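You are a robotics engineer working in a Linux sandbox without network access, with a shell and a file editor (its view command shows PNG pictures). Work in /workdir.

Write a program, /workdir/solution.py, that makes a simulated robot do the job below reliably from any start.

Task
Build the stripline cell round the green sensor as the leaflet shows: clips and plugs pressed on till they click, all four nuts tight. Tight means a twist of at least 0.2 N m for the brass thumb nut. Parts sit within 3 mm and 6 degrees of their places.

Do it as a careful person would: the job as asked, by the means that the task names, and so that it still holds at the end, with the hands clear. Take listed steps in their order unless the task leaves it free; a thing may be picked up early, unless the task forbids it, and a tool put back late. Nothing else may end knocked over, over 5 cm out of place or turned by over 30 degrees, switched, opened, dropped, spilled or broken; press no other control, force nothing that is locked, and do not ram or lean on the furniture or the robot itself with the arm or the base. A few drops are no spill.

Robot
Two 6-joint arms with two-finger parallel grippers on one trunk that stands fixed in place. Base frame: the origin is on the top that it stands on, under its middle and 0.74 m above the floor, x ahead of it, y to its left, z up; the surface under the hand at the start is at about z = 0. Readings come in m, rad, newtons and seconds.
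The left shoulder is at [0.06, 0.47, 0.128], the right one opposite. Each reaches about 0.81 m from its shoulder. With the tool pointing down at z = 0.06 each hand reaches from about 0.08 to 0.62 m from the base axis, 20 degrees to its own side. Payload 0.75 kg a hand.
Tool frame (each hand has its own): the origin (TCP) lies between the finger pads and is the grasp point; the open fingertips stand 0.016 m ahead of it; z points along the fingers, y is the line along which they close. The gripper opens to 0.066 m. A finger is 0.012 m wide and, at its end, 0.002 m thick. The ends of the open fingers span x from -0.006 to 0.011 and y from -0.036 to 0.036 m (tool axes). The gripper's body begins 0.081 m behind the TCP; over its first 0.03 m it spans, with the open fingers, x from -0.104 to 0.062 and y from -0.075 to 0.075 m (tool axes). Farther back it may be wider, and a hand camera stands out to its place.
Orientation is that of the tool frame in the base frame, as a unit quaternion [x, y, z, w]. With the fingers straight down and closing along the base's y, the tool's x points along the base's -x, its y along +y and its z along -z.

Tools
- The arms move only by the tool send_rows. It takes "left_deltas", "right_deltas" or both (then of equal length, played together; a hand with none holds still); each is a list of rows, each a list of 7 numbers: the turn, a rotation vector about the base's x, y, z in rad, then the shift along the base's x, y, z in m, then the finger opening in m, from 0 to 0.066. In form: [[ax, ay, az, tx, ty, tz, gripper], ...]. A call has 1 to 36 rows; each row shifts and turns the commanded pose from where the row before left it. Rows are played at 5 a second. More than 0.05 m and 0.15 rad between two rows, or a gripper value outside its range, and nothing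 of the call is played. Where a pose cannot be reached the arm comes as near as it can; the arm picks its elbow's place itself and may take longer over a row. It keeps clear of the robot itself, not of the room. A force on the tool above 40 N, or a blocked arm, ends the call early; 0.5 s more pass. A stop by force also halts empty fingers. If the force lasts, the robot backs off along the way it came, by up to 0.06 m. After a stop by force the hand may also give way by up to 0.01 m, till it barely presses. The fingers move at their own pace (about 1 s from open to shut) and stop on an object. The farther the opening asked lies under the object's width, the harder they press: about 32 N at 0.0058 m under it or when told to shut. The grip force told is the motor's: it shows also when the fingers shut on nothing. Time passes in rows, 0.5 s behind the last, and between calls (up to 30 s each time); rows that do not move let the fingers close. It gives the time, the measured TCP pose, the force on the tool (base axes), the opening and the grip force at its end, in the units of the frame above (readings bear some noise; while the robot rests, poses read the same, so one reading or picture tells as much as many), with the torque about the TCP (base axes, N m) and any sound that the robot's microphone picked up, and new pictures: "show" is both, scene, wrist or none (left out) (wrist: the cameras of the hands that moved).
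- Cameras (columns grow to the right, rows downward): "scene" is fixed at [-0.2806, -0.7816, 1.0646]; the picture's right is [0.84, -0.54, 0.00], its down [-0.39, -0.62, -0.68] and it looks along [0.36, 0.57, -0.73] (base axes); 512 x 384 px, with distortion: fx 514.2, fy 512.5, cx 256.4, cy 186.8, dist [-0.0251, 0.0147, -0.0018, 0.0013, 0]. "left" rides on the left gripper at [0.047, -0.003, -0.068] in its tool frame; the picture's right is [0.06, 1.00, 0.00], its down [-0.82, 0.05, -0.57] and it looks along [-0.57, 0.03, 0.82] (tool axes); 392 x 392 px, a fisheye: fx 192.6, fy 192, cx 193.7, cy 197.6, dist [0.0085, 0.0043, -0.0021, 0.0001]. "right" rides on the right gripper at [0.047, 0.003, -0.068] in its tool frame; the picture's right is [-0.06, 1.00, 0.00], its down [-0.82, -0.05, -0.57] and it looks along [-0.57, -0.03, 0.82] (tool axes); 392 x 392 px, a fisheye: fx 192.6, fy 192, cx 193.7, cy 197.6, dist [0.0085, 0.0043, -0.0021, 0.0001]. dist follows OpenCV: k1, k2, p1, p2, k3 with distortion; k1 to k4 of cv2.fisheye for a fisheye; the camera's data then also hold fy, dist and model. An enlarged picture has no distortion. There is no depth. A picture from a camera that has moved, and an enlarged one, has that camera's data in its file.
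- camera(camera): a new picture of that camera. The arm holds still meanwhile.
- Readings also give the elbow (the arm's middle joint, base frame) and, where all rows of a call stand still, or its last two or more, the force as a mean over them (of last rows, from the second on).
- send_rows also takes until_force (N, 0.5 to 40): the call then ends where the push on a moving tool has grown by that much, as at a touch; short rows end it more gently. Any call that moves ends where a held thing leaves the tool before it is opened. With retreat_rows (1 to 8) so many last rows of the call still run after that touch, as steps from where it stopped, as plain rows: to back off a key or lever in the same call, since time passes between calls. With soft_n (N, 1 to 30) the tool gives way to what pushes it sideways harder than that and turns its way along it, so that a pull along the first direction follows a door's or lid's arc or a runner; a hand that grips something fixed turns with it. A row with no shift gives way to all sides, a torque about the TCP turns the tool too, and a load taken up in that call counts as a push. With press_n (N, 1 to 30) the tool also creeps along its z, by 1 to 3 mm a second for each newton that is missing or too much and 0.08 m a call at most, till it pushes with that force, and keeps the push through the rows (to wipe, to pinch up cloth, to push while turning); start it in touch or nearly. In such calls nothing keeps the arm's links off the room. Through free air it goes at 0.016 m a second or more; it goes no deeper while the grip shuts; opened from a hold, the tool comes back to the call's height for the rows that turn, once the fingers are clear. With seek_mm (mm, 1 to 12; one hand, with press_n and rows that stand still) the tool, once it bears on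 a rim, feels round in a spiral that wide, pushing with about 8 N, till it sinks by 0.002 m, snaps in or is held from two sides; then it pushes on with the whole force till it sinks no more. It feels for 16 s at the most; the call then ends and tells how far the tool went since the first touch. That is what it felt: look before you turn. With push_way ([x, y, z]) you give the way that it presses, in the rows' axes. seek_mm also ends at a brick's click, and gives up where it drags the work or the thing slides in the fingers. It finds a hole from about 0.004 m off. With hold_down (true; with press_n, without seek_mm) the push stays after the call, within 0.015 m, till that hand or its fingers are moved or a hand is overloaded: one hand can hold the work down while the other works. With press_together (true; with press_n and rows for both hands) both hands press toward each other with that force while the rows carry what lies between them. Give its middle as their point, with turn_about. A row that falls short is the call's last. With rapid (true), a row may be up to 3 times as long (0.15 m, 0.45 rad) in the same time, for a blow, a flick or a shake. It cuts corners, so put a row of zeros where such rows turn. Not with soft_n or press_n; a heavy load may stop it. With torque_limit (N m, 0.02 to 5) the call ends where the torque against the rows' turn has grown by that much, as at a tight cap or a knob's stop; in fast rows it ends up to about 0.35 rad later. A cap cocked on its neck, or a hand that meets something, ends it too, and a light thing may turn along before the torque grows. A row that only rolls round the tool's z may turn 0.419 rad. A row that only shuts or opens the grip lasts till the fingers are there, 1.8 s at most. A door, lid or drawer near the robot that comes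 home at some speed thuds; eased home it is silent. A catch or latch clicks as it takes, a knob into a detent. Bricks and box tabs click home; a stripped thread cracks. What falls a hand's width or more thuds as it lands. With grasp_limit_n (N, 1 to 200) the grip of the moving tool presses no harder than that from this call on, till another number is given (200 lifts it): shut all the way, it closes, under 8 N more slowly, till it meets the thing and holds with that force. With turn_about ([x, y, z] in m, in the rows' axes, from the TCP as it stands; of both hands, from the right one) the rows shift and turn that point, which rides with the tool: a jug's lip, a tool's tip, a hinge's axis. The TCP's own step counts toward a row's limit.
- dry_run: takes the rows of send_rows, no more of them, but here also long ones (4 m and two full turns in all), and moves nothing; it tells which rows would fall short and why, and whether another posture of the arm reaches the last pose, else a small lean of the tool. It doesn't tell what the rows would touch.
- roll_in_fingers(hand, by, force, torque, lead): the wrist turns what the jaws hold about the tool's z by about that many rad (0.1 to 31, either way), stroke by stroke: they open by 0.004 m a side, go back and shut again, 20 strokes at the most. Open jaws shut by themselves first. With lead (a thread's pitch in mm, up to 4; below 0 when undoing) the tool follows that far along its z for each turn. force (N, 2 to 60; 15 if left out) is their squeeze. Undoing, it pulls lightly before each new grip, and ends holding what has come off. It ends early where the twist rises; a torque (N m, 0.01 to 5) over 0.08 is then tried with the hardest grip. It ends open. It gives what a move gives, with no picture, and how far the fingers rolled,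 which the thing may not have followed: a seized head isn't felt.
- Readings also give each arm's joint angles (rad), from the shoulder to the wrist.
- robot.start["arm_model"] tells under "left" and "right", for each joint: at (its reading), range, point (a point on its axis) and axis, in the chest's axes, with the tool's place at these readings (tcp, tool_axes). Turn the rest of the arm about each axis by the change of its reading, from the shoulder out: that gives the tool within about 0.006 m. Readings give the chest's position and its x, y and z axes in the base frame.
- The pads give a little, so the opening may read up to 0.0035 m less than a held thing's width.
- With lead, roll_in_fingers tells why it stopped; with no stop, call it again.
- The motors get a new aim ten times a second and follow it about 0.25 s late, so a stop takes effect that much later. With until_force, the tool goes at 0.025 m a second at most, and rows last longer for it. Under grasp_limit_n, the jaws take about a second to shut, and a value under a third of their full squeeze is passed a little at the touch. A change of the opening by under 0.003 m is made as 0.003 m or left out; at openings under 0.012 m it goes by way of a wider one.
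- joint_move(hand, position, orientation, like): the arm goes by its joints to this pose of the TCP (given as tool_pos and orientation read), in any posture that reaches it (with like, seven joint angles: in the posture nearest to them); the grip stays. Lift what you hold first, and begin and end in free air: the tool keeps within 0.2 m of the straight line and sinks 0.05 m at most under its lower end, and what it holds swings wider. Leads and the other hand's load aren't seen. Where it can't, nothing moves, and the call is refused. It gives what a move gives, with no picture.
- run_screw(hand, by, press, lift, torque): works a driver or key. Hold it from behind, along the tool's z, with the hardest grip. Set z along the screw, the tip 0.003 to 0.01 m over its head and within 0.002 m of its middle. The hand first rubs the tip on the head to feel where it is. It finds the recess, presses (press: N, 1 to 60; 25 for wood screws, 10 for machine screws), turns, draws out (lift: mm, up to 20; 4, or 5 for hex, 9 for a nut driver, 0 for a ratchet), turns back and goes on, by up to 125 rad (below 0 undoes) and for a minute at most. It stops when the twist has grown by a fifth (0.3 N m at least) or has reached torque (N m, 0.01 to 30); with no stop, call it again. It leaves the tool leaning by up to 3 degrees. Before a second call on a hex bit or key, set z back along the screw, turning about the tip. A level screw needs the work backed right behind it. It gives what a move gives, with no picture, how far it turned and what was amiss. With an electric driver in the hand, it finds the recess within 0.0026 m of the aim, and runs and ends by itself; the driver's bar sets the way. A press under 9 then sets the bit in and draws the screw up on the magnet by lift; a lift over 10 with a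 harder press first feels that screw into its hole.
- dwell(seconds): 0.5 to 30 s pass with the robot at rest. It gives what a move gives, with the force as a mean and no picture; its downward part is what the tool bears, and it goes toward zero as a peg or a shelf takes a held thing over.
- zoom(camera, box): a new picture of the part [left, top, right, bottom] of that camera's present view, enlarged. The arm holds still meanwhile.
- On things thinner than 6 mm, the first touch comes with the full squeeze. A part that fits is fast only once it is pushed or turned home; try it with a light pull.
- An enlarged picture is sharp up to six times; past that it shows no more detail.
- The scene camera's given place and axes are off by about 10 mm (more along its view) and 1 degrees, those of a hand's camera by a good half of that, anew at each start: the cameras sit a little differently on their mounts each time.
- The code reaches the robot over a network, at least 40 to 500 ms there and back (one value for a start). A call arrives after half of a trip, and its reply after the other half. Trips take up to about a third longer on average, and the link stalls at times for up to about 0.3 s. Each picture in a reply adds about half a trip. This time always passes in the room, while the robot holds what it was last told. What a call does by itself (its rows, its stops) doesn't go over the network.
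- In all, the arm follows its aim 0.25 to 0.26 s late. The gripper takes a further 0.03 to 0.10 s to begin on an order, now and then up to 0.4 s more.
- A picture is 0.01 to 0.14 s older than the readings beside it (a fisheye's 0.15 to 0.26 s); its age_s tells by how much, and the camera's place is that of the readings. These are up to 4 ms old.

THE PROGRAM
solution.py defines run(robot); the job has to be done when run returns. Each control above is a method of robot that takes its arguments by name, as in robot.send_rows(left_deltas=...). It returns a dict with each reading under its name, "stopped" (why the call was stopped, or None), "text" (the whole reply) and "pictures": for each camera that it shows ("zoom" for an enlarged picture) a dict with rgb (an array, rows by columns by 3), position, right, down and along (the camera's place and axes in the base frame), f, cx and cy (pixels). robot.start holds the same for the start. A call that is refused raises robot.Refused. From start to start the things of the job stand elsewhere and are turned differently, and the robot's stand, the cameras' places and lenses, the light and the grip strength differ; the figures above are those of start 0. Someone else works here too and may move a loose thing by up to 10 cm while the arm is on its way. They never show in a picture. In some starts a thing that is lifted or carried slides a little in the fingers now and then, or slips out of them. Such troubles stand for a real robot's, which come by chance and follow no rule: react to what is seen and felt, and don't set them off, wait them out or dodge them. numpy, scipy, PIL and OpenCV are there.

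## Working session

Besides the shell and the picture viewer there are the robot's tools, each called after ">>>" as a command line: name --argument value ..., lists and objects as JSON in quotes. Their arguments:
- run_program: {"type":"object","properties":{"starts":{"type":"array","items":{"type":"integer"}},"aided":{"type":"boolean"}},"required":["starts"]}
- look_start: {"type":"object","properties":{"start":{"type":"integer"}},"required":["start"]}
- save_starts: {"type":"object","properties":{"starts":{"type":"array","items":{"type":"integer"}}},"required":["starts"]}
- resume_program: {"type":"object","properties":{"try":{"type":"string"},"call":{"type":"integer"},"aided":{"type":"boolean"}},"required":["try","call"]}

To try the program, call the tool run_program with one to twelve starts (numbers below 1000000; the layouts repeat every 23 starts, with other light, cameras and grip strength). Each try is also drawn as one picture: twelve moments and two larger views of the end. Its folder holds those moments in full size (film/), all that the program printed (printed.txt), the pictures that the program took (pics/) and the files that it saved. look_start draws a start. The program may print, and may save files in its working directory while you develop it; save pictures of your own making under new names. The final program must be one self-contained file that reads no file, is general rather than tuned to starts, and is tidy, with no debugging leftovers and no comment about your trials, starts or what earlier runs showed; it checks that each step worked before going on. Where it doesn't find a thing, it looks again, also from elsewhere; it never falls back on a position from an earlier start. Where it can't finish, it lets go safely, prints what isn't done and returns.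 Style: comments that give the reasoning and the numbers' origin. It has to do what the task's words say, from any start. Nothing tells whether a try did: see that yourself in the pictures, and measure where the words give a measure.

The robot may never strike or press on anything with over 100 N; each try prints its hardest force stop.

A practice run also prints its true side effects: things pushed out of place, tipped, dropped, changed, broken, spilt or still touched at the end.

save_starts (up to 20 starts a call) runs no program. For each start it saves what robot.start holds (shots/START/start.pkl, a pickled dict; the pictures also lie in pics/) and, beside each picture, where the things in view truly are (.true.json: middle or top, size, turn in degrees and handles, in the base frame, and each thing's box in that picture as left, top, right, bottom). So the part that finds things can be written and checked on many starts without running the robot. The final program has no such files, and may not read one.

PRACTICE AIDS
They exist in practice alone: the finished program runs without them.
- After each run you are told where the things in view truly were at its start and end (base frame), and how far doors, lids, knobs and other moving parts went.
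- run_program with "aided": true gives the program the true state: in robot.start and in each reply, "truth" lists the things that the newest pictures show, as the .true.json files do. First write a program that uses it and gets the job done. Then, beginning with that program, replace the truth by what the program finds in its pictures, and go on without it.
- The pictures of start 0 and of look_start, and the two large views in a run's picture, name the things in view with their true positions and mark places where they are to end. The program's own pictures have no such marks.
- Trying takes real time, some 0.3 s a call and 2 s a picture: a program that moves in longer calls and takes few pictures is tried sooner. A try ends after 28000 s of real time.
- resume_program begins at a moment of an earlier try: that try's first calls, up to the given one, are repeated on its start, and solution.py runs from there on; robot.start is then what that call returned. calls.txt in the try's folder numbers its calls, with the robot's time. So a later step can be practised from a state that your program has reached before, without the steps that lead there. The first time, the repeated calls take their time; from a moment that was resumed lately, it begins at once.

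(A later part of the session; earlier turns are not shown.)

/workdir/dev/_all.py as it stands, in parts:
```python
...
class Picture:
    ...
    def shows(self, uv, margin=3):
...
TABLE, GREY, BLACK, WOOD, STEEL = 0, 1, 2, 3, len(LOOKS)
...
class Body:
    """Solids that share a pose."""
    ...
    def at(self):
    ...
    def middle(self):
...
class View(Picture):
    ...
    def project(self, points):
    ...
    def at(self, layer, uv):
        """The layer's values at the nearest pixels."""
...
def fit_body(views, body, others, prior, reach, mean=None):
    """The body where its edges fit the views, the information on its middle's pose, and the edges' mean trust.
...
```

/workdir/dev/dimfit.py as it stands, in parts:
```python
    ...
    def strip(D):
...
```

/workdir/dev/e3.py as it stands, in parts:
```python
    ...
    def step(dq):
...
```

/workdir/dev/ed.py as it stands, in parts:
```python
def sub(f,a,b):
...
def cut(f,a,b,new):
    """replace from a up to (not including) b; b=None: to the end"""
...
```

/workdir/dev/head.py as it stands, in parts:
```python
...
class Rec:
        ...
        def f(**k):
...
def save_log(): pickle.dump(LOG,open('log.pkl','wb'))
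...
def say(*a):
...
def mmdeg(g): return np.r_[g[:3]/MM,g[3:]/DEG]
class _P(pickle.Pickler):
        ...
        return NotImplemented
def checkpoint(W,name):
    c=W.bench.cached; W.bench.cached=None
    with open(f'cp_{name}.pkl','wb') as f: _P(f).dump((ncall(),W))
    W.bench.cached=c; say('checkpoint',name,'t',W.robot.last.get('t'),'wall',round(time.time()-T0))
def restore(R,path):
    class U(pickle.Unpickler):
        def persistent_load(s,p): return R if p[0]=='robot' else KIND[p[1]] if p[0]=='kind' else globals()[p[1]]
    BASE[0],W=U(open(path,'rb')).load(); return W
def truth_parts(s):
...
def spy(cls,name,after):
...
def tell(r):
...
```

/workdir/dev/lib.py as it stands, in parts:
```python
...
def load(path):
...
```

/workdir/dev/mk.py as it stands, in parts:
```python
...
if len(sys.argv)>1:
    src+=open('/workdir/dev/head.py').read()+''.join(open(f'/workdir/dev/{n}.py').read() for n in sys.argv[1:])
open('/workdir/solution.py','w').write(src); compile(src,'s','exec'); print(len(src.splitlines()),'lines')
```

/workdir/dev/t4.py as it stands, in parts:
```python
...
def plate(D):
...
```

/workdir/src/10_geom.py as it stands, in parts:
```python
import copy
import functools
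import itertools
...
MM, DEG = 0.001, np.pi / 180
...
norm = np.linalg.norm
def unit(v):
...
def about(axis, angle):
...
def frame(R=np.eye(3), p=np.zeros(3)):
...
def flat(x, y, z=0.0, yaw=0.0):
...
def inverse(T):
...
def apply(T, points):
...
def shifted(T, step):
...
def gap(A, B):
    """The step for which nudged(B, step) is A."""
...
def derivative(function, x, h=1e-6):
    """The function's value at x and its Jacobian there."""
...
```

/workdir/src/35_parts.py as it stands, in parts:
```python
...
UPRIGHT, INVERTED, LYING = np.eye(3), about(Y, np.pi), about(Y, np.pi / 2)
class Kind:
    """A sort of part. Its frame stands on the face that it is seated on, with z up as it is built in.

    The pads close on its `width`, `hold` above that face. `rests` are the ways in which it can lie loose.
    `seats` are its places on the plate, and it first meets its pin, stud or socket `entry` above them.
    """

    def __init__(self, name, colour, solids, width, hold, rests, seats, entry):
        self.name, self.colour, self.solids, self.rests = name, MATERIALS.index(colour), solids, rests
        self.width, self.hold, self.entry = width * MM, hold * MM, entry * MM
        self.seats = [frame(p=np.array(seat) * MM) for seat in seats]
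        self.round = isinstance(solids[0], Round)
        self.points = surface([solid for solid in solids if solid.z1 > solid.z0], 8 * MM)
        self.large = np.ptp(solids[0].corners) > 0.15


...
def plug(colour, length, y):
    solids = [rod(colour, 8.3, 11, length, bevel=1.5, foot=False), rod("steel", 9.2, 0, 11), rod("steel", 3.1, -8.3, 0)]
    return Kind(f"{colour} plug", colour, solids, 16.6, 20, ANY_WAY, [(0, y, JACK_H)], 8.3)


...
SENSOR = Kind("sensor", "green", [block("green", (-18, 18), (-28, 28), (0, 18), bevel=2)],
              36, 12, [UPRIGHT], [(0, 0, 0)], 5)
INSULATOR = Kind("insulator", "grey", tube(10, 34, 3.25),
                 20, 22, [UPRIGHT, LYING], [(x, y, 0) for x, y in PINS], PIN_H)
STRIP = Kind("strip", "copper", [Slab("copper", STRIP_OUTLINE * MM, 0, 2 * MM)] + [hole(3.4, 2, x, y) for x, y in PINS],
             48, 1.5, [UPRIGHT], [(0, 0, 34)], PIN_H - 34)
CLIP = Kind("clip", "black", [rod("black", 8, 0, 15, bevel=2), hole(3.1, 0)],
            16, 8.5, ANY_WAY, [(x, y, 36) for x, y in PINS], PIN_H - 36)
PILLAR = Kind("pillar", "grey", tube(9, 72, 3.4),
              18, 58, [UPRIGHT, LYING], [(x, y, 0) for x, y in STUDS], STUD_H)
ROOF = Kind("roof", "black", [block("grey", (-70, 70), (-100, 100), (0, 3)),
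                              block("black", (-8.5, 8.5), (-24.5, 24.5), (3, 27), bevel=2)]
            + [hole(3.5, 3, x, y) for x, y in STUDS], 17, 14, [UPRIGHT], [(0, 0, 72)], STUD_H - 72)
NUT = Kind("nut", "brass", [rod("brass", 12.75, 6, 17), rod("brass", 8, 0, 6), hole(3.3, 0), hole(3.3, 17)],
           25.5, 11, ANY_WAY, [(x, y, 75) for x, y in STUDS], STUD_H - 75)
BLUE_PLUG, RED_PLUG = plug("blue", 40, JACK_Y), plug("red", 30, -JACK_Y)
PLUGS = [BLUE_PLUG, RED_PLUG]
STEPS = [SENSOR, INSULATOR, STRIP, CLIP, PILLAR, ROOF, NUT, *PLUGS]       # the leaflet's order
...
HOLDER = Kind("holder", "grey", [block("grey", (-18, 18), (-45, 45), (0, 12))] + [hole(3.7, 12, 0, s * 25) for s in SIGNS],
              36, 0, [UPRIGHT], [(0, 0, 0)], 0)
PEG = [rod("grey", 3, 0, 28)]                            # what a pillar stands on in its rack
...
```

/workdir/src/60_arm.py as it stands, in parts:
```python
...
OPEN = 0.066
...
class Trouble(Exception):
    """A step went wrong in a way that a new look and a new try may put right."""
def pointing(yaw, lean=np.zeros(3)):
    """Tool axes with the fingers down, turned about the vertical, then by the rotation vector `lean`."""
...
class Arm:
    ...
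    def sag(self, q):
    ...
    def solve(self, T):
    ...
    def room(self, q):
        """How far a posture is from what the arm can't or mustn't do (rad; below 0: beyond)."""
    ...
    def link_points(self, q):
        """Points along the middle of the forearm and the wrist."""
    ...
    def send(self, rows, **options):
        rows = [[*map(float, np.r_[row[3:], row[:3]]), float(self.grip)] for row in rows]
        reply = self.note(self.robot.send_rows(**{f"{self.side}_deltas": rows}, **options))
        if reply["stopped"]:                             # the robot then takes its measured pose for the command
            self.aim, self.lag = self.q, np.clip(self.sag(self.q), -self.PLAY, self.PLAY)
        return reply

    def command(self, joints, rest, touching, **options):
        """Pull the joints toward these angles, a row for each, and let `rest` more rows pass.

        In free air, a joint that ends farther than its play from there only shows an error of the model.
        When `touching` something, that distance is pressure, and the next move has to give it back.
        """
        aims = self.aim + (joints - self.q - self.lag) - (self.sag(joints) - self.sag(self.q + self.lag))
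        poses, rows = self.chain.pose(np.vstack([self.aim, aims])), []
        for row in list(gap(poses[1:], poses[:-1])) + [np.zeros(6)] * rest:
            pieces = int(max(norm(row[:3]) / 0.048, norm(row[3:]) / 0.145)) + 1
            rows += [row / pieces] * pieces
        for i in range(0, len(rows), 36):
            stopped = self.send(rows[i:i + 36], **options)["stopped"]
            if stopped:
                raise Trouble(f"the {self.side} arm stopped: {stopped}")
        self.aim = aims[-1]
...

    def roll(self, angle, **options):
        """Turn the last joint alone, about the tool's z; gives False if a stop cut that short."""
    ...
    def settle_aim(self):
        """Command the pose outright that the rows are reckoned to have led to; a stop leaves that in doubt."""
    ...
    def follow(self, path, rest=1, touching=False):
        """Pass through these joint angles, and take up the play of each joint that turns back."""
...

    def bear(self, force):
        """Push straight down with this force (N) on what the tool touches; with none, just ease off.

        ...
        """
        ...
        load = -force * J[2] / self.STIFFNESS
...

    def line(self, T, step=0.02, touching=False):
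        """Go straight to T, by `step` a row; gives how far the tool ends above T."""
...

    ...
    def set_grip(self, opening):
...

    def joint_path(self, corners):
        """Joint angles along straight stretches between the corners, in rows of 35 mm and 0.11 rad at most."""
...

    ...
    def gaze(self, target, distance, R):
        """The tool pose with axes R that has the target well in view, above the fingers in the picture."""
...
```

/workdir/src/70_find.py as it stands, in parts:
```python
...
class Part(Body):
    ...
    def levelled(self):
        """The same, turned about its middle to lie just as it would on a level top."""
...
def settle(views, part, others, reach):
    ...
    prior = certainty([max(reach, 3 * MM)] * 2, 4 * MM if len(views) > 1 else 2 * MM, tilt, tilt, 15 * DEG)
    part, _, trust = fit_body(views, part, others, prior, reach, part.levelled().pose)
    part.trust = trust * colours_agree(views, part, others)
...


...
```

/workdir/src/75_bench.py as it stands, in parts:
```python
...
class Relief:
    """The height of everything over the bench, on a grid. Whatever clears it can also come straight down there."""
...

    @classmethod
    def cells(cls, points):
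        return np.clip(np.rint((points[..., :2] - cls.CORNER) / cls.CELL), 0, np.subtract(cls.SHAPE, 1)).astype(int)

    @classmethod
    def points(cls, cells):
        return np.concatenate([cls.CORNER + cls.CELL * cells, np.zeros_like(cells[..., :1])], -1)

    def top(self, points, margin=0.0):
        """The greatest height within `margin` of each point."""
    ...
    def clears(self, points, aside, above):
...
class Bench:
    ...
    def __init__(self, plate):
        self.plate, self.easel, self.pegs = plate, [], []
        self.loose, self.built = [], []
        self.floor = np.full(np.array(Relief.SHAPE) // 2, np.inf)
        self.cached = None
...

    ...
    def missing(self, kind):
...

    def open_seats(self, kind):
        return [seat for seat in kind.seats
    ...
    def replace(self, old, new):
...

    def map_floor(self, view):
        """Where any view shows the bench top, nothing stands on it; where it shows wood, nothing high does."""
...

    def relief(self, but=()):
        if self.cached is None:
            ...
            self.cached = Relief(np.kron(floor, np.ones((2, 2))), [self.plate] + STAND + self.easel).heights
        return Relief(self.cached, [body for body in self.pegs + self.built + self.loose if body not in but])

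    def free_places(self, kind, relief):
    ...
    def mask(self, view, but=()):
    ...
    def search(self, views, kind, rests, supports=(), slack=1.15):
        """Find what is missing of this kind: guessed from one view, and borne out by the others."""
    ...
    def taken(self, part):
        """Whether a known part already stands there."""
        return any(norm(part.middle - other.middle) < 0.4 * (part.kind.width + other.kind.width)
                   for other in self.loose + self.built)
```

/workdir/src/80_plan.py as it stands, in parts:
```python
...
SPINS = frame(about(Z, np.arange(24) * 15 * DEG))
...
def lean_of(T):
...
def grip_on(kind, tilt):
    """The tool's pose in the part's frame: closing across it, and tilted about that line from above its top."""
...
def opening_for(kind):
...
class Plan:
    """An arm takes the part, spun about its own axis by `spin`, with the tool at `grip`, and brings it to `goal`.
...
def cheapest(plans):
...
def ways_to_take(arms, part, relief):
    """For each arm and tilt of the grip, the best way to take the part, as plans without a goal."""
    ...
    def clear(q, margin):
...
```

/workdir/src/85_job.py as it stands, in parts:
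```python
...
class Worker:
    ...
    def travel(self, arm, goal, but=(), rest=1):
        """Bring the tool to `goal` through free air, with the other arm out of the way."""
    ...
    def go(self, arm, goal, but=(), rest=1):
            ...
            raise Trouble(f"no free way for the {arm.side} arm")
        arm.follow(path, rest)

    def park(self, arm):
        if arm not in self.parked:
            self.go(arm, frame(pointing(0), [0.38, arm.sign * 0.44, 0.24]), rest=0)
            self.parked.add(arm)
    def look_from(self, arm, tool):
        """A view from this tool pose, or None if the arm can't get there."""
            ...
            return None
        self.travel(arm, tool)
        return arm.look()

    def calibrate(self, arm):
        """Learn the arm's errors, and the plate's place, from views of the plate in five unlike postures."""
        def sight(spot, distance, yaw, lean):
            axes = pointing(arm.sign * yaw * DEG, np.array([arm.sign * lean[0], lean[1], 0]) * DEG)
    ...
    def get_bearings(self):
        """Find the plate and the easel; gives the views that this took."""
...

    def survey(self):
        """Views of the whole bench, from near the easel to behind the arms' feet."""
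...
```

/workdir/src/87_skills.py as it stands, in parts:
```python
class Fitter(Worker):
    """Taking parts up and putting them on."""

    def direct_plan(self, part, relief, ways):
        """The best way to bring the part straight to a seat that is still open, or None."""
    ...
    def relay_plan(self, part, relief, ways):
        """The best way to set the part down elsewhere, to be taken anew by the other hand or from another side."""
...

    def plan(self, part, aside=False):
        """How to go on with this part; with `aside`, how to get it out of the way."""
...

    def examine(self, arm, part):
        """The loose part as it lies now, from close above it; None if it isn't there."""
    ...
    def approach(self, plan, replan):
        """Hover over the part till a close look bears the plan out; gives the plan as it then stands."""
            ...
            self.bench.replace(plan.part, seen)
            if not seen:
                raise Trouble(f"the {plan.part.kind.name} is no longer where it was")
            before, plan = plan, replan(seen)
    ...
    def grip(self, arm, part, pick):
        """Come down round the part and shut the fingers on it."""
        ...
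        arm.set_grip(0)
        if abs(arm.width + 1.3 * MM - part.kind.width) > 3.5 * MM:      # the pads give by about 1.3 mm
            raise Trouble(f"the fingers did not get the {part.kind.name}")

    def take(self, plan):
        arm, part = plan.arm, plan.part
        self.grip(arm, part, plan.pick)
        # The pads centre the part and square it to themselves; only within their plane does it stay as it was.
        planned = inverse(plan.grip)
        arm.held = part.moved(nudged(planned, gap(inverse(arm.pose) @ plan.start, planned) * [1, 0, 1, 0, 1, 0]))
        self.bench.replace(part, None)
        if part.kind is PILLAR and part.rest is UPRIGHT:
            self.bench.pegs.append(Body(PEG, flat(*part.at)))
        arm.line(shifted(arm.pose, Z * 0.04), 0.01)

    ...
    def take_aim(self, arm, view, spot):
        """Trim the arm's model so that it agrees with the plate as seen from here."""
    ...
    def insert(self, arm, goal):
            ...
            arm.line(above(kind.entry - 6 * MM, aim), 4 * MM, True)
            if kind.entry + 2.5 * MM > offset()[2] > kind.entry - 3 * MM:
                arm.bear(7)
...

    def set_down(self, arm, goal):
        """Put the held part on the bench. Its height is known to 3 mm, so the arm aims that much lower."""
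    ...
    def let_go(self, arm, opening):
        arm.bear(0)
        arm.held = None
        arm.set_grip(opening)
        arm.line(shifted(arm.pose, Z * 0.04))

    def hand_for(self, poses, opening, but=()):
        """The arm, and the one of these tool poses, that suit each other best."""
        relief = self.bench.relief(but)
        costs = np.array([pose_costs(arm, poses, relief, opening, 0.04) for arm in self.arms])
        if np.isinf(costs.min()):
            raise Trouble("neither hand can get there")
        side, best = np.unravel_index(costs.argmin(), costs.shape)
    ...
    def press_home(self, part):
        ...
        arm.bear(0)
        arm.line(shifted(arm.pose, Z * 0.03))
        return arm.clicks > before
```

```bash
cd /workdir/dev
python - <<'E'
from ed import *
# arm
sub('src/60_arm.py','self.aim, self.lag = self.q, np.clip(self.sag(self.q), -self.PLAY, self.PLAY)','self.aim, self.lag = self.q, self.sag(self.q)')
sub('src/60_arm.py','def command(self, joints, rest, touching, **options):','def command(self, joints, rest, touching):')
sub('src/60_arm.py','self.send(rows[i:i + 36], **options)','self.send(rows[i:i + 36])')
cut('src/60_arm.py','    def bear(self','    def line','''    def bear(self, force, slide=np.zeros(3)):
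        """Push straight down with this force (N) on what the tool touches, and slide on it; with none, just ease off.

        A command that merely lies deeper would also push sideways, by a fifth of the force or more. So each
        joint is set off by just what its own share of the load takes, with 0.4 for the sliding friction.
        """
        _, J = derivative(lambda q: self.chain.pose(q)[:3, 3], self.q)
        offset = force * (0.4 * unit(slide) - Z) @ J / self.STIFFNESS + self.solve(shifted(self.pose, slide)) - self.solve(self.pose)
        goal = self.q + offset + np.clip(offset, -self.PLAY, self.PLAY)
        rows = 2 + int(force / 6 + norm(slide) / MM)
        self.command(np.linspace(self.q + self.lag, goal, rows + 1)[1:], 2 if force else 0, True)

''')
sub('src/60_arm.py','''    def joint_path(''','''    def feels(self, kind):
        """Whether the shut fingers are as far apart as this kind is wide; their pads give by about 1.3 mm."""
        return abs(self.width + 1.3 * MM - kind.width) < 3.5 * MM

    def joint_path(''')
# parts
sub('src/35_parts.py','''    `seats` are its places on the plate, and it first meets its pin, stud or socket `entry` above them.
    """

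    def __init__(self, name, colour, solids, width, hold, rests, seats, entry):''','''    `seats` are its places on the plate. It first meets its pin, stud or socket `entry` above them, and
    goes down freely till it is `proud` above them; from there it has to be pressed or screwed.
    """

    def __init__(self, name, colour, solids, width, hold, rests, seats, entry, proud=0):''')
sub('src/35_parts.py','self.width, self.hold, self.entry = width * MM, hold * MM, entry * MM','self.width, self.hold, self.entry, self.proud = np.array([width, hold, entry, proud]) * MM')
sub('src/35_parts.py','PIN_H - 36)','PIN_H - 36, 1.5)')
sub('src/35_parts.py','STUD_H - 75)','STUD_H - 75, 6.5)')
sub('src/35_parts.py','JACK_H)], 8.3)','JACK_H)], 8.3, 2)')
# find
sub('src/70_find.py','''    part, _, trust = fit_body(views, part, others, prior, reach, part.levelled().pose)''','''    level = part.levelled()
    part, _, trust = fit_body(views, part, others, prior, reach, shifted(level.pose, Z * max(-level.bottom, 0)))''')
# bench
sub('src/75_bench.py','''        self.loose, self.built = [], []
''','''        self.loose, self.built, self.phantoms = [], [], []      # phantoms: finds that a close look did not bear out
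''')
sub('src/75_bench.py','''        return Relief(self.cached, [body for body in self.pegs + self.built + self.loose if body not in but])
''','''        relief = Relief(self.cached, [body for body in self.pegs + self.built + self.loose if body not in but])
        for part in but:                                 # what seems a little higher than its bottom is what it lies on
            (i0, j0), (i1, j1) = Relief.cells(part.middle + np.outer([-1, 1], [part.radius + 0.03] * 3))
            patch = relief.heights[i0:i1, j0:j1]
            patch[(patch > part.bottom) & (patch < part.bottom + 7 * MM)] = part.bottom
        return relief
''')
cut('src/75_bench.py','    def map_floor(self','    def relief','''    def map_floor(self, views):
        """Where any view shows the bench top, nothing stands on it; where it shows wood, nothing high does."""
        points = Relief.points(2 * np.indices(self.floor.shape).transpose(1, 2, 0) + 0.5)
        # A part that has only now been found may have been mapped as some unknown thing before.
        self.floor[(Relief.of(self.loose).top(points, 6 * MM) > 0) & (self.floor > 0)] = np.inf
        for view in views:
            near = view.near(points)
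            uv = view.project(points[near])
            odds = view.at(view.odds, uv)
            height = np.where(odds[:, TABLE] > 0.5, 0, np.where(odds[:, WOOD] > 0.3, self.WOOD_HEIGHT, self.OTHER_HEIGHT))
            hidden = view.at(ndimage.binary_dilation(self.mask(view)), uv) | ~view.shows(uv)
            self.floor[near] = np.minimum(self.floor[near], np.where(hidden, np.inf, height))
        self.cached = None

''')
sub('src/75_bench.py','''    @classmethod
    def cells(''','''    @classmethod
    def of(cls, bodies):
        return cls(np.zeros(cls.SHAPE), bodies)

    @classmethod
    def cells(''')
sub('src/75_bench.py','''        """Whether a known part already stands there."""
        return any(norm(part.middle - other.middle) < 0.4 * (part.kind.width + other.kind.width)
                   for other in self.loose + self.built)''','''        """Whether a known part already stands there, or one of its kind was looked for there in vain."""
        known = self.loose + self.built + [other for other in self.phantoms if other.kind is part.kind]
        return any(norm(part.middle - other.middle) < 0.4 * (part.kind.width + other.kind.width) for other in known)''')
sub('src/75_bench.py','''    def open_seats(''','''    def lying(self, kind):
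        return [part for part in self.loose if part.kind is kind]

    def open_seats(''')
# route
sub('src/80_plan.py','''        return (arm.room(q) > tightest) & relief.clears(apply(arm.bent.pose(q), points), margin, margin) \\
            & relief.clears(arm.link_points(q), 0.04 + margin, 0.03 + margin)''','''        there = apply(arm.bent.pose(q), points)
        high = there[..., 2].min(-1) > 2.5 * margin      # over the parts that may not be where they were seen
        return high & (arm.room(q) > tightest) & relief.clears(there, margin, margin) \\
            & relief.clears(arm.link_points(q), 0.04 + margin, 0.03 + margin)''')
# worker
sub('src/85_job.py','''        arm.follow(path, rest)
''','''        arm.follow(path, rest)
        if norm(gap(goal, arm.pose) / np.repeat([0.03, 0.25], 3)) > 1:
            arm.shunned.append(goal)
            raise Trouble(f"the {arm.side} arm can't get where it was sent")
''')
sub('src/85_job.py','''        self.travel(arm, tool)
        return arm.look()
''','''        try:
            self.travel(arm, tool)
        except Trouble:
            return None
        return arm.look()
''')
cut('src/85_job.py','    def survey(self',None,'''    def survey(self, yaw=0):
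        """Views of the whole bench, from near the easel to behind the arms' feet."""
        front, views = self.bench.easel[0].at[0], []
        for arm in sorted(self.arms, key=lambda arm: arm in self.parked):
            for x, y, z, lean in ((0.2, 0.1, 0.21, 25), (0.15, 0.2, 0.2, 20), (0.3, 0.3, 0.22, 0),
                                  (front - 0.15, 0.12, 0.21, -5), (front - 0.11, 0.3, 0.2, 0)):
                views.append(self.look_from(arm, frame(pointing(arm.sign * yaw, Y * lean * DEG), [x, arm.sign * y, z])))
        return [view for view in views if view]

    def look_round(self, spot):
        """Three views of the bench round this spot."""
        arm, views = self.arms[bool(spot[1] < 0)], []
        inward = unit((arm.chain.shoulder - spot) * [1, 1, 0])
        for side, lean in ((0, 0), (70, 20), (-70, 20), (0, 25), (180, 20), (30, 35), (-30, 35)):
            if len(views) < 3:
                axes = pointing(0, np.cross(Z, about(Z, side * DEG) @ inward) * lean * DEG)
                views += filter(None, [self.look_from(arm, arm.gaze(spot * [1, 1, 0], 0.25, axes))])
        return views

    def take_stock(self):
        """Find the parts, and map what else lies on the bench."""
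        views = self.get_bearings() + self.survey()
        # Large parts first, as their edges look like small ones. Grey ones are taken to stand until none is left.
        for kind in (ROOF, STRIP, HOLDER, SENSOR, BLUE_PLUG, RED_PLUG, NUT, PILLAR, INSULATOR, CLIP):
            self.bench.search(views, kind, kind.rests[:1] if kind.colour == GREY else kind.rests)
        self.bench.map_floor(views)

    def hunt(self, kind, spot):
        """Look for a part of this kind: round the spot where it may have got to, then all over from two sides."""
        bench = self.bench
        for look in (lambda: self.look_round(spot), self.survey, lambda: self.survey(70 * DEG)):
            views = look()
            for supports in ((), bench.supports()):
                bench.search(views, kind, kind.rests, supports, 2)
                if bench.lying(kind):
                    return bench.map_floor(views)
        bench.phantoms.clear()                           # perhaps it was the close look that erred
        raise Trouble(f"no {kind.name} is to be seen")
''')
# skills
cut('src/87_skills.py','    def plan(self, part, aside','    def examine','''    def plan(self, part, aside=False, holder=None):
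        """How to go on with this part, loose or in the `holder`'s fingers; with `aside`, only to another loose place."""
        relief = self.bench.relief([] if holder else [part])
        ways = [Plan(0, holder, part, frame(), inverse(part.pose), None)] if holder else ways_to_take(self.arms, part, relief)
        direct = None if aside else self.direct_plan(part, relief, ways)
        if direct and direct.cost < 4:
            return direct
        relay = self.relay_plan(part, relief, ways)
        return direct if direct and (not relay or direct.cost < relay.cost + 0.5) else relay

''')
sub('src/87_skills.py','''            if not seen:
                raise''','''            self.last_spot = plan.part.middle
            if not seen:
                self.bench.phantoms.append(plan.part)
                raise''')
sub('src/87_skills.py','''    """Taking parts up and putting them on."""
''','''    """Taking parts up and putting them on."""
    last_spot = np.array([0.25, 0, 0])                   # where a part was last handled, missed or lost
''')
sub('src/87_skills.py','''        if abs(arm.width + 1.3 * MM - part.kind.width) > 3.5 * MM:      # the pads give by about 1.3 mm
''','''        if not arm.feels(part.kind):
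''')
sub('src/87_skills.py','''        self.grip(arm, part, plan.pick)
''','''        try:
            self.grip(arm, part, plan.pick)
        except Trouble:
            arm.shunned.append(plan.pick)
            raise
''')
sub('src/87_skills.py','''        if part.kind is PILLAR and part.rest is UPRIGHT:
            self.bench.pegs.append(Body(PEG, flat(*part.at)))
''','''        if part.kind is PILLAR and part.rest is UPRIGHT and part.bottom > 4 * MM:
            self.bench.pegs.append(Body(PEG, flat(*part.at)))
''')
cut('src/87_skills.py','''            if kind.entry + 2.5 * MM > offset()''','    def set_down','''            if kind is SENSOR:
                # Its nest has no chamfer. Rubbed across it, the sensor tips in; rubbed along it, it drops in.
                for way in (X, -X, Y, -Y):
                    arm.bear(7, (goal[:3, :3] @ way * 3 * MM - offset()) * [1, 1, 0])
            elif kind.entry + 2.5 * MM > offset()[2] > kind.entry - 3 * MM:
                arm.bear(7)
            if offset()[2] < kind.entry - 3 * MM:
                break
            odds *= 1 - 0.8 * np.exp(-np.square((places - offset()[:2]) / (1.2 * MM)).sum(-1))
        else:
            arm.shunned.append(above(0))
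            raise Trouble(f"the {kind.name} does not go on")
        if kind.entry > 0.02:
            arm.line(above(7 * MM, offset()[:2]), 0.01, True)
        for _ in range(2):                               # friction may hold it back by some millimetres
            if offset()[2] > kind.proud + 1.5 * MM:
                arm.line(above(kind.proud - 2 * MM, offset()[:2]), 4 * MM, True)
        if offset()[2] > kind.proud + 0.012:
            raise Trouble(f"the {kind.name} sticks half way")

''')
sub('src/87_skills.py','''        arm.held = None
        arm.set_grip(opening)
        arm.line(shifted(arm.pose, Z * 0.04))
''','''        arm.held = None
        arm.set_grip(opening)
        self.lift(arm)

    def lift(self, arm):
        """Rise by 40 mm. A command that lay deep in what was touched may need a second move to get there."""
        above = shifted(arm.pose, Z * 0.04)
        if arm.line(above) < -0.015:
            arm.line(above)
''')
sub('src/87_skills.py','''        arm.line(shifted(arm.pose, Z * 0.03))
        return arm.clicks > before
''','''        self.lift(arm)
        if arm.clicks == before:
            arm.shunned.append(pose)
            raise Trouble(f"the {part.kind.name} does not click")

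    def screw(self, nut):
        """Run the nut down and tighten it; gives how far it turned (rad) before it was snug."""
        arm, pose = self.hand_for(nut.pose @ SPINS @ grip_on(NUT, 0), opening_for(NUT), [nut])
        # The wrist turns 3.05 rad each way. It begins wound back, and a stroke leaves it room to tighten.
        stroke, q = 5.0, arm.bent.solve(pose)
        pose = pose @ frame(about(Z, -2.9 - q[5] * arm.chain.senses[5]))
        arm.grip, turned = opening_for(NUT), 0
        self.travel(arm, shifted(pose, Z * 0.04))
        arm.settle_aim()
        self.take_aim(arm, arm.look(), nut.at)
        self.grip(arm, nut, pose)
        for count in range(12):
            if count % 3 == 0:                           # the thread takes only under a light push
                arm.bear(6)
            start = arm.q[5]
            snug = not arm.roll(stroke, torque_limit=0.15)
            turned += abs(arm.q[5] - start)
            if snug or count % 3 == 0:
                arm.bear(0)
            if snug:
                break
            arm.set_grip(opening_for(NUT))
            arm.roll(-stroke)
            arm.set_grip(0)
            if not arm.feels(NUT):
                raise Trouble("a nut has come off its stud")
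        # The twist that is read has 0.06 N m of friction in it and 0.03 of noise. At about 0.45 N m the
        # pads ride over the nut's twelve corners, so 0.7 rad in small steps show the most that it will take.
        twists = [0, 0]
        while snug and len(twists) < 16 and sorted(twists)[-2] < 0.36:
            arm.roll(0.05)
            twists.append(-arm.twist)
        self.let_go(arm, opening_for(NUT))
        if sorted(twists)[-2] < 0.3:
            raise Trouble("a nut does not get tight")
        return turned
''')
open('/workdir/src/90_run.py','w').write('''

class Builder(Fitter):
    """The leaflet's steps, each tried anew while there is hope."""

    def __init__(self, robot):
        super().__init__(robot)
        self.troubles = (Trouble, robot.Refused)
        self.done = []

    def persist(self, step, *arguments, tries=5):
        """Do a step; after a trouble, get the hands free of the work and begin it again."""
        for attempt in range(tries):
            try:
                return step(*arguments)
            except self.troubles as trouble:
                print(f"Trouble: {trouble}")
                self.recover()
                if attempt == tries - 1:
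                    raise

    def recover(self):
        for arm in self.arms:
            if arm in self.parked:
                continue
            with contextlib.suppress(*self.troubles):
                arm.bear(0)
                if arm.held and not arm.feels(arm.held.kind):
                    arm.held, self.last_spot = None, arm.pose[:3, 3]
                if not arm.held and arm.grip < arm.width - 2 * MM:      # shut on something that it isn't to carry
                    arm.set_grip(min(arm.width + 0.01, OPEN))
                if arm.pose[2, 3] < 0.16:
                    self.lift(arm)

    def fetch(self, kind, aside):
        """Take up a part of this kind; gives the plan for it."""
        def replan(part):
            return self.plan(part, aside)
        if not self.bench.lying(kind):
            self.hunt(kind, self.last_spot)
        parts = self.bench.lying(kind)
        plan = cheapest(map(replan, parts))
        if not plan:                                     # a wrong find or a stale map: only a new look can tell
            self.last_spot = parts[0].middle
            self.bench.replace(parts[0], None)
            raise Trouble(f"the {kind.name} lies where it can't be taken")
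        plan = self.approach(plan, replan)
        self.take(plan)
        return plan

    def move(self, kind, aside=False):
        """Bring a part of this kind a stage on; gives it if it is then on its seat."""
        arm = next((arm for arm in self.arms if arm.held), None)
        plan = self.plan(arm.held, aside, arm) if arm else self.fetch(kind, aside)
        if not plan:
            raise Trouble(f"the {kind.name} can't be put anywhere as it is held")
        arm, clicks = plan.arm, plan.arm.clicks
        (self.insert if plan.direct else self.set_down)(arm, plan.goal)
        part = Part(kind, shifted(plan.goal, Z * kind.proud * plan.direct))
        self.bench.loose.append(part)
        self.let_go(arm, opening_for(kind))
        part.clicked = arm.clicks > clicks
        if plan.direct:
            self.check_seat(arm, part)
            return part

    def check_seat(self, arm, part):
        """Count the part as built in if a look shows it where it was put."""
        seen = self.examine(arm, part)
        self.bench.replace(part, None)
        self.bench.built.append(part)

    def fit(self, kind):
        """Put one part of this kind on its seat, by way of the bench where no hand can do it in one go."""
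        for _ in range(4):
            part = self.move(kind)
            if part:
                return part
        raise Trouble(f"no way was found to bring the {kind.name} to its seat")

    def uncover_strip(self):
        """The roof may have slid onto the strip, and may hide it."""
        roofs, strips = self.bench.lying(ROOF), self.bench.lying(STRIP)
        under = Relief.of(roofs)
        if not strips or any(under.top(apply(strip.pose, STRIP.points), 2 * MM).any() for strip in strips):
            self.move(ROOF, aside=True)

    def build(self):
        self.persist(self.take_stock, tries=2)
        for kind in STEPS:
            if kind is STRIP:
                self.persist(self.uncover_strip)
            for _ in kind.seats:
                part = self.persist(self.fit, kind, tries=8)
                if kind in (CLIP, *PLUGS) and not part.clicked:
                    self.persist(self.press_home, part)
                if kind is NUT:
                    self.persist(self.screw, part)
                    part.pose = shifted(part.pose, Z * -4 * MM)
            if kind is NUT:
                self.go_round([part for part in self.bench.built if part.kind is NUT])
            self.done.append(kind)

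    def go_round(self, nuts):
        """One nut can tip the roof, and come loose when the others draw it down: go round till none gives."""
        for _ in range(3):
            if max([self.persist(self.screw, nut) for nut in nuts]) < 1.5:
                return
        raise Trouble("the nuts keep coming loose")

    def clear_off(self):
        """Put down what is still held, and take the hands away."""
        for arm in self.arms:
            with contextlib.suppress(*self.troubles):
                if arm.held:
                    self.persist(self.move, arm.held.kind, True, tries=2)
            with contextlib.suppress(*self.troubles):
                self.persist(self.park, arm, tries=2)


def run(robot):
    builder = Builder(robot)
    try:
        builder.build()
        print("The cell is built.")
    except builder.troubles:
        print("Not done:", ", ".join(kind.name for kind in STEPS if kind not in builder.done))
    builder.clear_off()
''')
sub('src/10_geom.py','import copy\n','import contextlib\nimport copy\n')
E
cat > spies.py <<'E'
spy(Arm,'send',lambda r,a,*x,**k:tell(r) and 'torque grew' not in tell(r) and say('   ',tell(r)))
def post(r): return 'L' if r.rest is LYING else 'I' if r.rest is INVERTED else 'U'
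spy(Fitter,'examine',lambda r,W,a,p:say('  seen',p.kind.name,a.side[0],*((mmdeg(gap(r.pose,p.pose))[:5].round(1),r.trust,post(r),r.bottom/MM) if r else ['NONE'])))
_ch=Fitter.check_hold
def ch(W,a,v):
    h=a.held.pose; _ch(W,a,v); say('  held',mmdeg(gap(a.held.pose,h)).round(1)[[0,1,2,4]],[round(float(f.trust),2) for f in W.fits],'w',a.width/MM)
Fitter.check_hold=ch
spy(Fitter,'take_aim',lambda r,W,a,*x:say('  trim',mmdeg(gap(a.pose,a.bent.pose(a.q))).round(1),r))
GOAL=[None]
_ins=Fitter.insert
def ins(W,a,goal):
    GOAL[0]=goal
    try: return _ins(W,a,goal)
    finally: GOAL[0]=None
Fitter.insert=ins
def where(a): return mmdeg(gap(a.pose@a.held.pose,GOAL[0])).round(1)[:3] if GOAL[0] is not None else ''
spy(Arm,'line',lambda r,a,T,step=0,touching=False:touching and GOAL[0] is not None and say('    at',where(a),a.force))
_bear=Arm.bear
def bear(a,f,*x):
    p=a.pose; _bear(a,f,*x)
    if f and f!=6: say('    bear',f,mmdeg(gap(a.pose,p)).round(1)[:3],where(a),a.force)
Arm.bear=bear
TW=[]
spy(Arm,'roll',lambda r,a,ang,**k:ang==0.05 and TW.append(round(float(-a.twist),2)))
_screw=Fitter.screw
def screw(W,n):
    TW.clear(); t=None
    try: t=_screw(W,n); return t
    finally: say('screw',n.at[:2],t,TW)
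Fitter.screw=screw
_take=Fitter.take
def take(W,p):
    say('take',p.part.kind.name,p.arm.side[0],'direct' if p.direct else f'to {p.goal[:2,3].round(2)}',p.cost,round(lean_of(p.pick)/DEG),round(lean_of(p.goal@p.grip)/DEG),p.part.middle.round(3).tolist()); _take(W,p)
Fitter.take=take
spy(Worker,'take_stock',lambda r,W:say('missing',[(k.name,W.bench.missing(k)) for k in STEPS if W.bench.missing(k)],'weak',[(p.kind.name,round(float(p.trust),2)) for p in W.bench.loose if p.trust<0.5]))
spy(Worker,'hunt',lambda r,W,k,s:say('hunt',k.name,[(p.middle.round(3).tolist(),post(p),round(float(p.trust),2)) for p in W.bench.lying(k)]))
_rec=Builder.recover
def rec(W): say('TROUBLE above'); _rec(W)
Builder.recover=rec
_fit=Builder.fit
def fit(W,k):
    W.bench.tried=[]; checkpoint(W,f'{k.name.split()[0]}{len(k.seats)-len(W.bench.open_seats(k))}'); return _fit(W,k)
Builder.fit=fit
_run=run
def run(robot):
    try: _run(Rec(robot))
    finally: save_log()
E
python - <<'E'
from ed import *
sub('dev/head.py',"say('checkpoint',name,'t',W.robot.last.get('t'),'wall',round(time.time()-T0))","say('CP',name,round(W.robot.last.get('t')),round(time.time()-T0))")
sub('dev/head.py',"def checkpoint(W,name):\n    c=W.bench.cached; W.bench.cached=None\n","def checkpoint(W,name):\n    c=W.bench.cached; W.bench.cached=None; tr=W.__dict__.pop('troubles',None)\n")
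sub('dev/head.py',"    W.bench.cached=c;","    W.bench.cached=c; W.troubles=tr;")
sub('dev/head.py',"BASE[0],W=U(open(path,'rb')).load(); return W","BASE[0],W=U(open(path,'rb')).load(); W.troubles=(Trouble,R.Refused); return W")
E
cat > m2.py <<'E'
def run(robot):
    R=Rec(robot)
    try:
        W=restore(R,'/workdir/runs/026_start1/cp_11.pkl'); W.__class__=Builder; W.done=STEPS[:6]; W.bench.phantoms=[]
        for b in W.arms: b.aim=b.q+b.lag-b.sag(b.q); b.shunned=[]
        W.take_stock=lambda:None
        del STEPS[:6]
        type(W).take_stock=lambda s:None; del W.take_stock
        W.build(); W.clear_off()
    finally: save_log()
E
python mk.py spies m2
```

```text
2207 lines
```

>>> resume_program --try "026_start1" --call 346

```text
start 1: the program crashed; ended at 644 s after 126 calls; force stops 1, the hardest at 43 N; side effects: none; picture: runs/036_start1/film.png
truly, at the start (base frame, m): pillar middle [0.386, 0.239, 0.044], turned 175.0 degrees; pillar middle [0.382, 0.187, 0.044], turned 175.0 degrees; pillar middle [0.334, 0.243, 0.044], turned 175.0 degrees; pillar middle [0.33, 0.191, 0.044], turned 175.0 degrees; white insulator middle [0.521, 0.109, 0.017], turned 115.0 degrees; white insulator middle [0.342, 0.344, 0.017], turned 37.0 degrees; green sensor middle [0.067, -0.294, 0.009], turned -16.0 degrees; copper strip middle [0.457, 0.115, 0.013], turned -90.0 degrees; cell roof middle [0.469, -0.118, 0.026], turned -87.0 degrees; brass thumb nut middle [0.412, -0.262, 0.009], turned -84.0 degrees; brass thumb nut middle [0.347, -0.357, 0.009], turned -26.0 degrees; brass thumb nut middle [0.227, -0.226, 0.017], turned 180.0 degrees; brass thumb nut middle [0.479, -0.298, 0.009], turned -114.0 degrees; contact clip middle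 [0.255, 0.304, 0.008], turned 100.0 degrees; contact clip middle [0.167, 0.324, 0.008], turned 15.0 degrees; blue attenuator middle [0.252, -0.276, 0.033], turned 53.0 degrees
truly, at the end (base frame, m): pillar middle [0.226, 0.031, 0.048], turned 177.0 degrees; pillar middle [0.338, 0.027, 0.048], turned -176.0 degrees; pillar middle [0.223, -0.073, 0.048], turned 164.0 degrees; white insulator middle [0.284, 0.066, 0.029], turned 21.0 degrees; copper strip middle [0.28, -0.024, 0.047], turned -92.0 degrees; cell roof middle [0.28, -0.024, 0.1], turned -92.0 degrees; brass thumb nut middle [0.233, -0.069, 0.102], turned -127.0 degrees; brass thumb nut middle [0.347, -0.357, 0.009], turned -26.0 degrees; brass thumb nut middle [0.335, -0.078, 0.098], turned -152.0 degrees; contact clip middle [0.283, 0.066, 0.056], turned 53.0 degrees; blue attenuator middle [0.252, -0.276, 0.033], turned 53.0 degrees; cell base middle [0.28, -0.024, 0.05], turned -92.0 degrees; brass nut board middle [0.253, -0.252, 0.004], turned -90.0 degrees; coaxial plug holder middle [0.35, -0.27, 0.007], turned -90.0 degrees; roof rest middle [0.469, -0.118, 0.006], turned -87.0 degrees; septum rest middle [0.457, 0.115, 0.006], turned -90.0 degrees
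right arm stopped: stopped in row 3 (right hand): the force on the tool passed its limit at 43 N (the readings are from after the stop); the commanded pose is now the measured one
[442] TROUBLE above
[443]     stops so far: 1, the hardest at 43 N
[444]     stops so far: 1, the hardest at 43 N
[445]     stops so far: 1, the hardest at 43 N
[448]   trim [-0.   1.  -2.1  0.3  0.2  0.9] 0.44
[449]     stops so far: 1, the hardest at 43 N
[450]     stops so far: 1, the hardest at 43 N
[451]     stops so far: 1, the hardest at 43 N
[451] screw [ 0.23 -0.08] None []
Trouble: the fingers did not get the nut
[451] TROUBLE above
[452]     stops so far: 1, the hardest at 43 N
[453]     stops so far: 1, the hardest at 43 N
[454]     stops so far: 1, the hardest at 43 N
[455]     stops so far: 1, the hardest at 43 N
[458]   trim [ 2.9  2.4 -1.2  0.3  0.   0.6] 0.49
[459]     stops so far: 1, the hardest at 43 N
[460]     stops so far: 1, the hardest at 43 N
[460] screw [ 0.23 -0.08] None []
Trouble: the fingers did not get the nut
[460] TROUBLE above
[461]     stops so far: 1, the hardest at 43 N
[462]     stops so far: 1, the hardest at 43 N
[463]     stops so far: 1, the hardest at 43 N
[464]     stops so far: 1, the hardest at 43 N
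[467]   trim [ 2.1  2.6 -1.9  0.2  0.3 -0. ] 0.5
[468]     stops so far: 1, the hardest at 43 N
[469]     stops so far: 1, the hardest at 43 N
[469] screw [ 0.23 -0.08] None []
Trouble: the fingers did not get the nut
[469] TROUBLE above
[470]     stops so far: 1, the hardest at 43 N
[471]     stops so far: 1, the hardest at 43 N
[472]     stops so far: 1, the hardest at 43 N
Traceback (most recent call last):
  File "solution.py", line 2206, in run
    W.build(); W.clear_off()
    ~~~~~~~^^
  File "solution.py", line 2062, in build
    self.persist(self.screw, part)
    ~~~~~~~~~~~~^^^^^^^^^^^^^^^^^^
  File "solution.py", line 1979, in persist
    return step(*arguments)
  File "solution.py", line 2178, in screw
    try: t=_screw(W,n); return t
           ~~~~~~^^^^^
  File "solution.py", line 1939, in screw
    self.grip(arm, nut, pose)
    ~~~~~~~~~^^^^^^^^^^^^^^^^
  File "solution.py", line 1796, in grip
    raise Trouble(f"the fingers did not get the {part.kind.name}")
<run_path>.Trouble: the fingers did not get the nut
```

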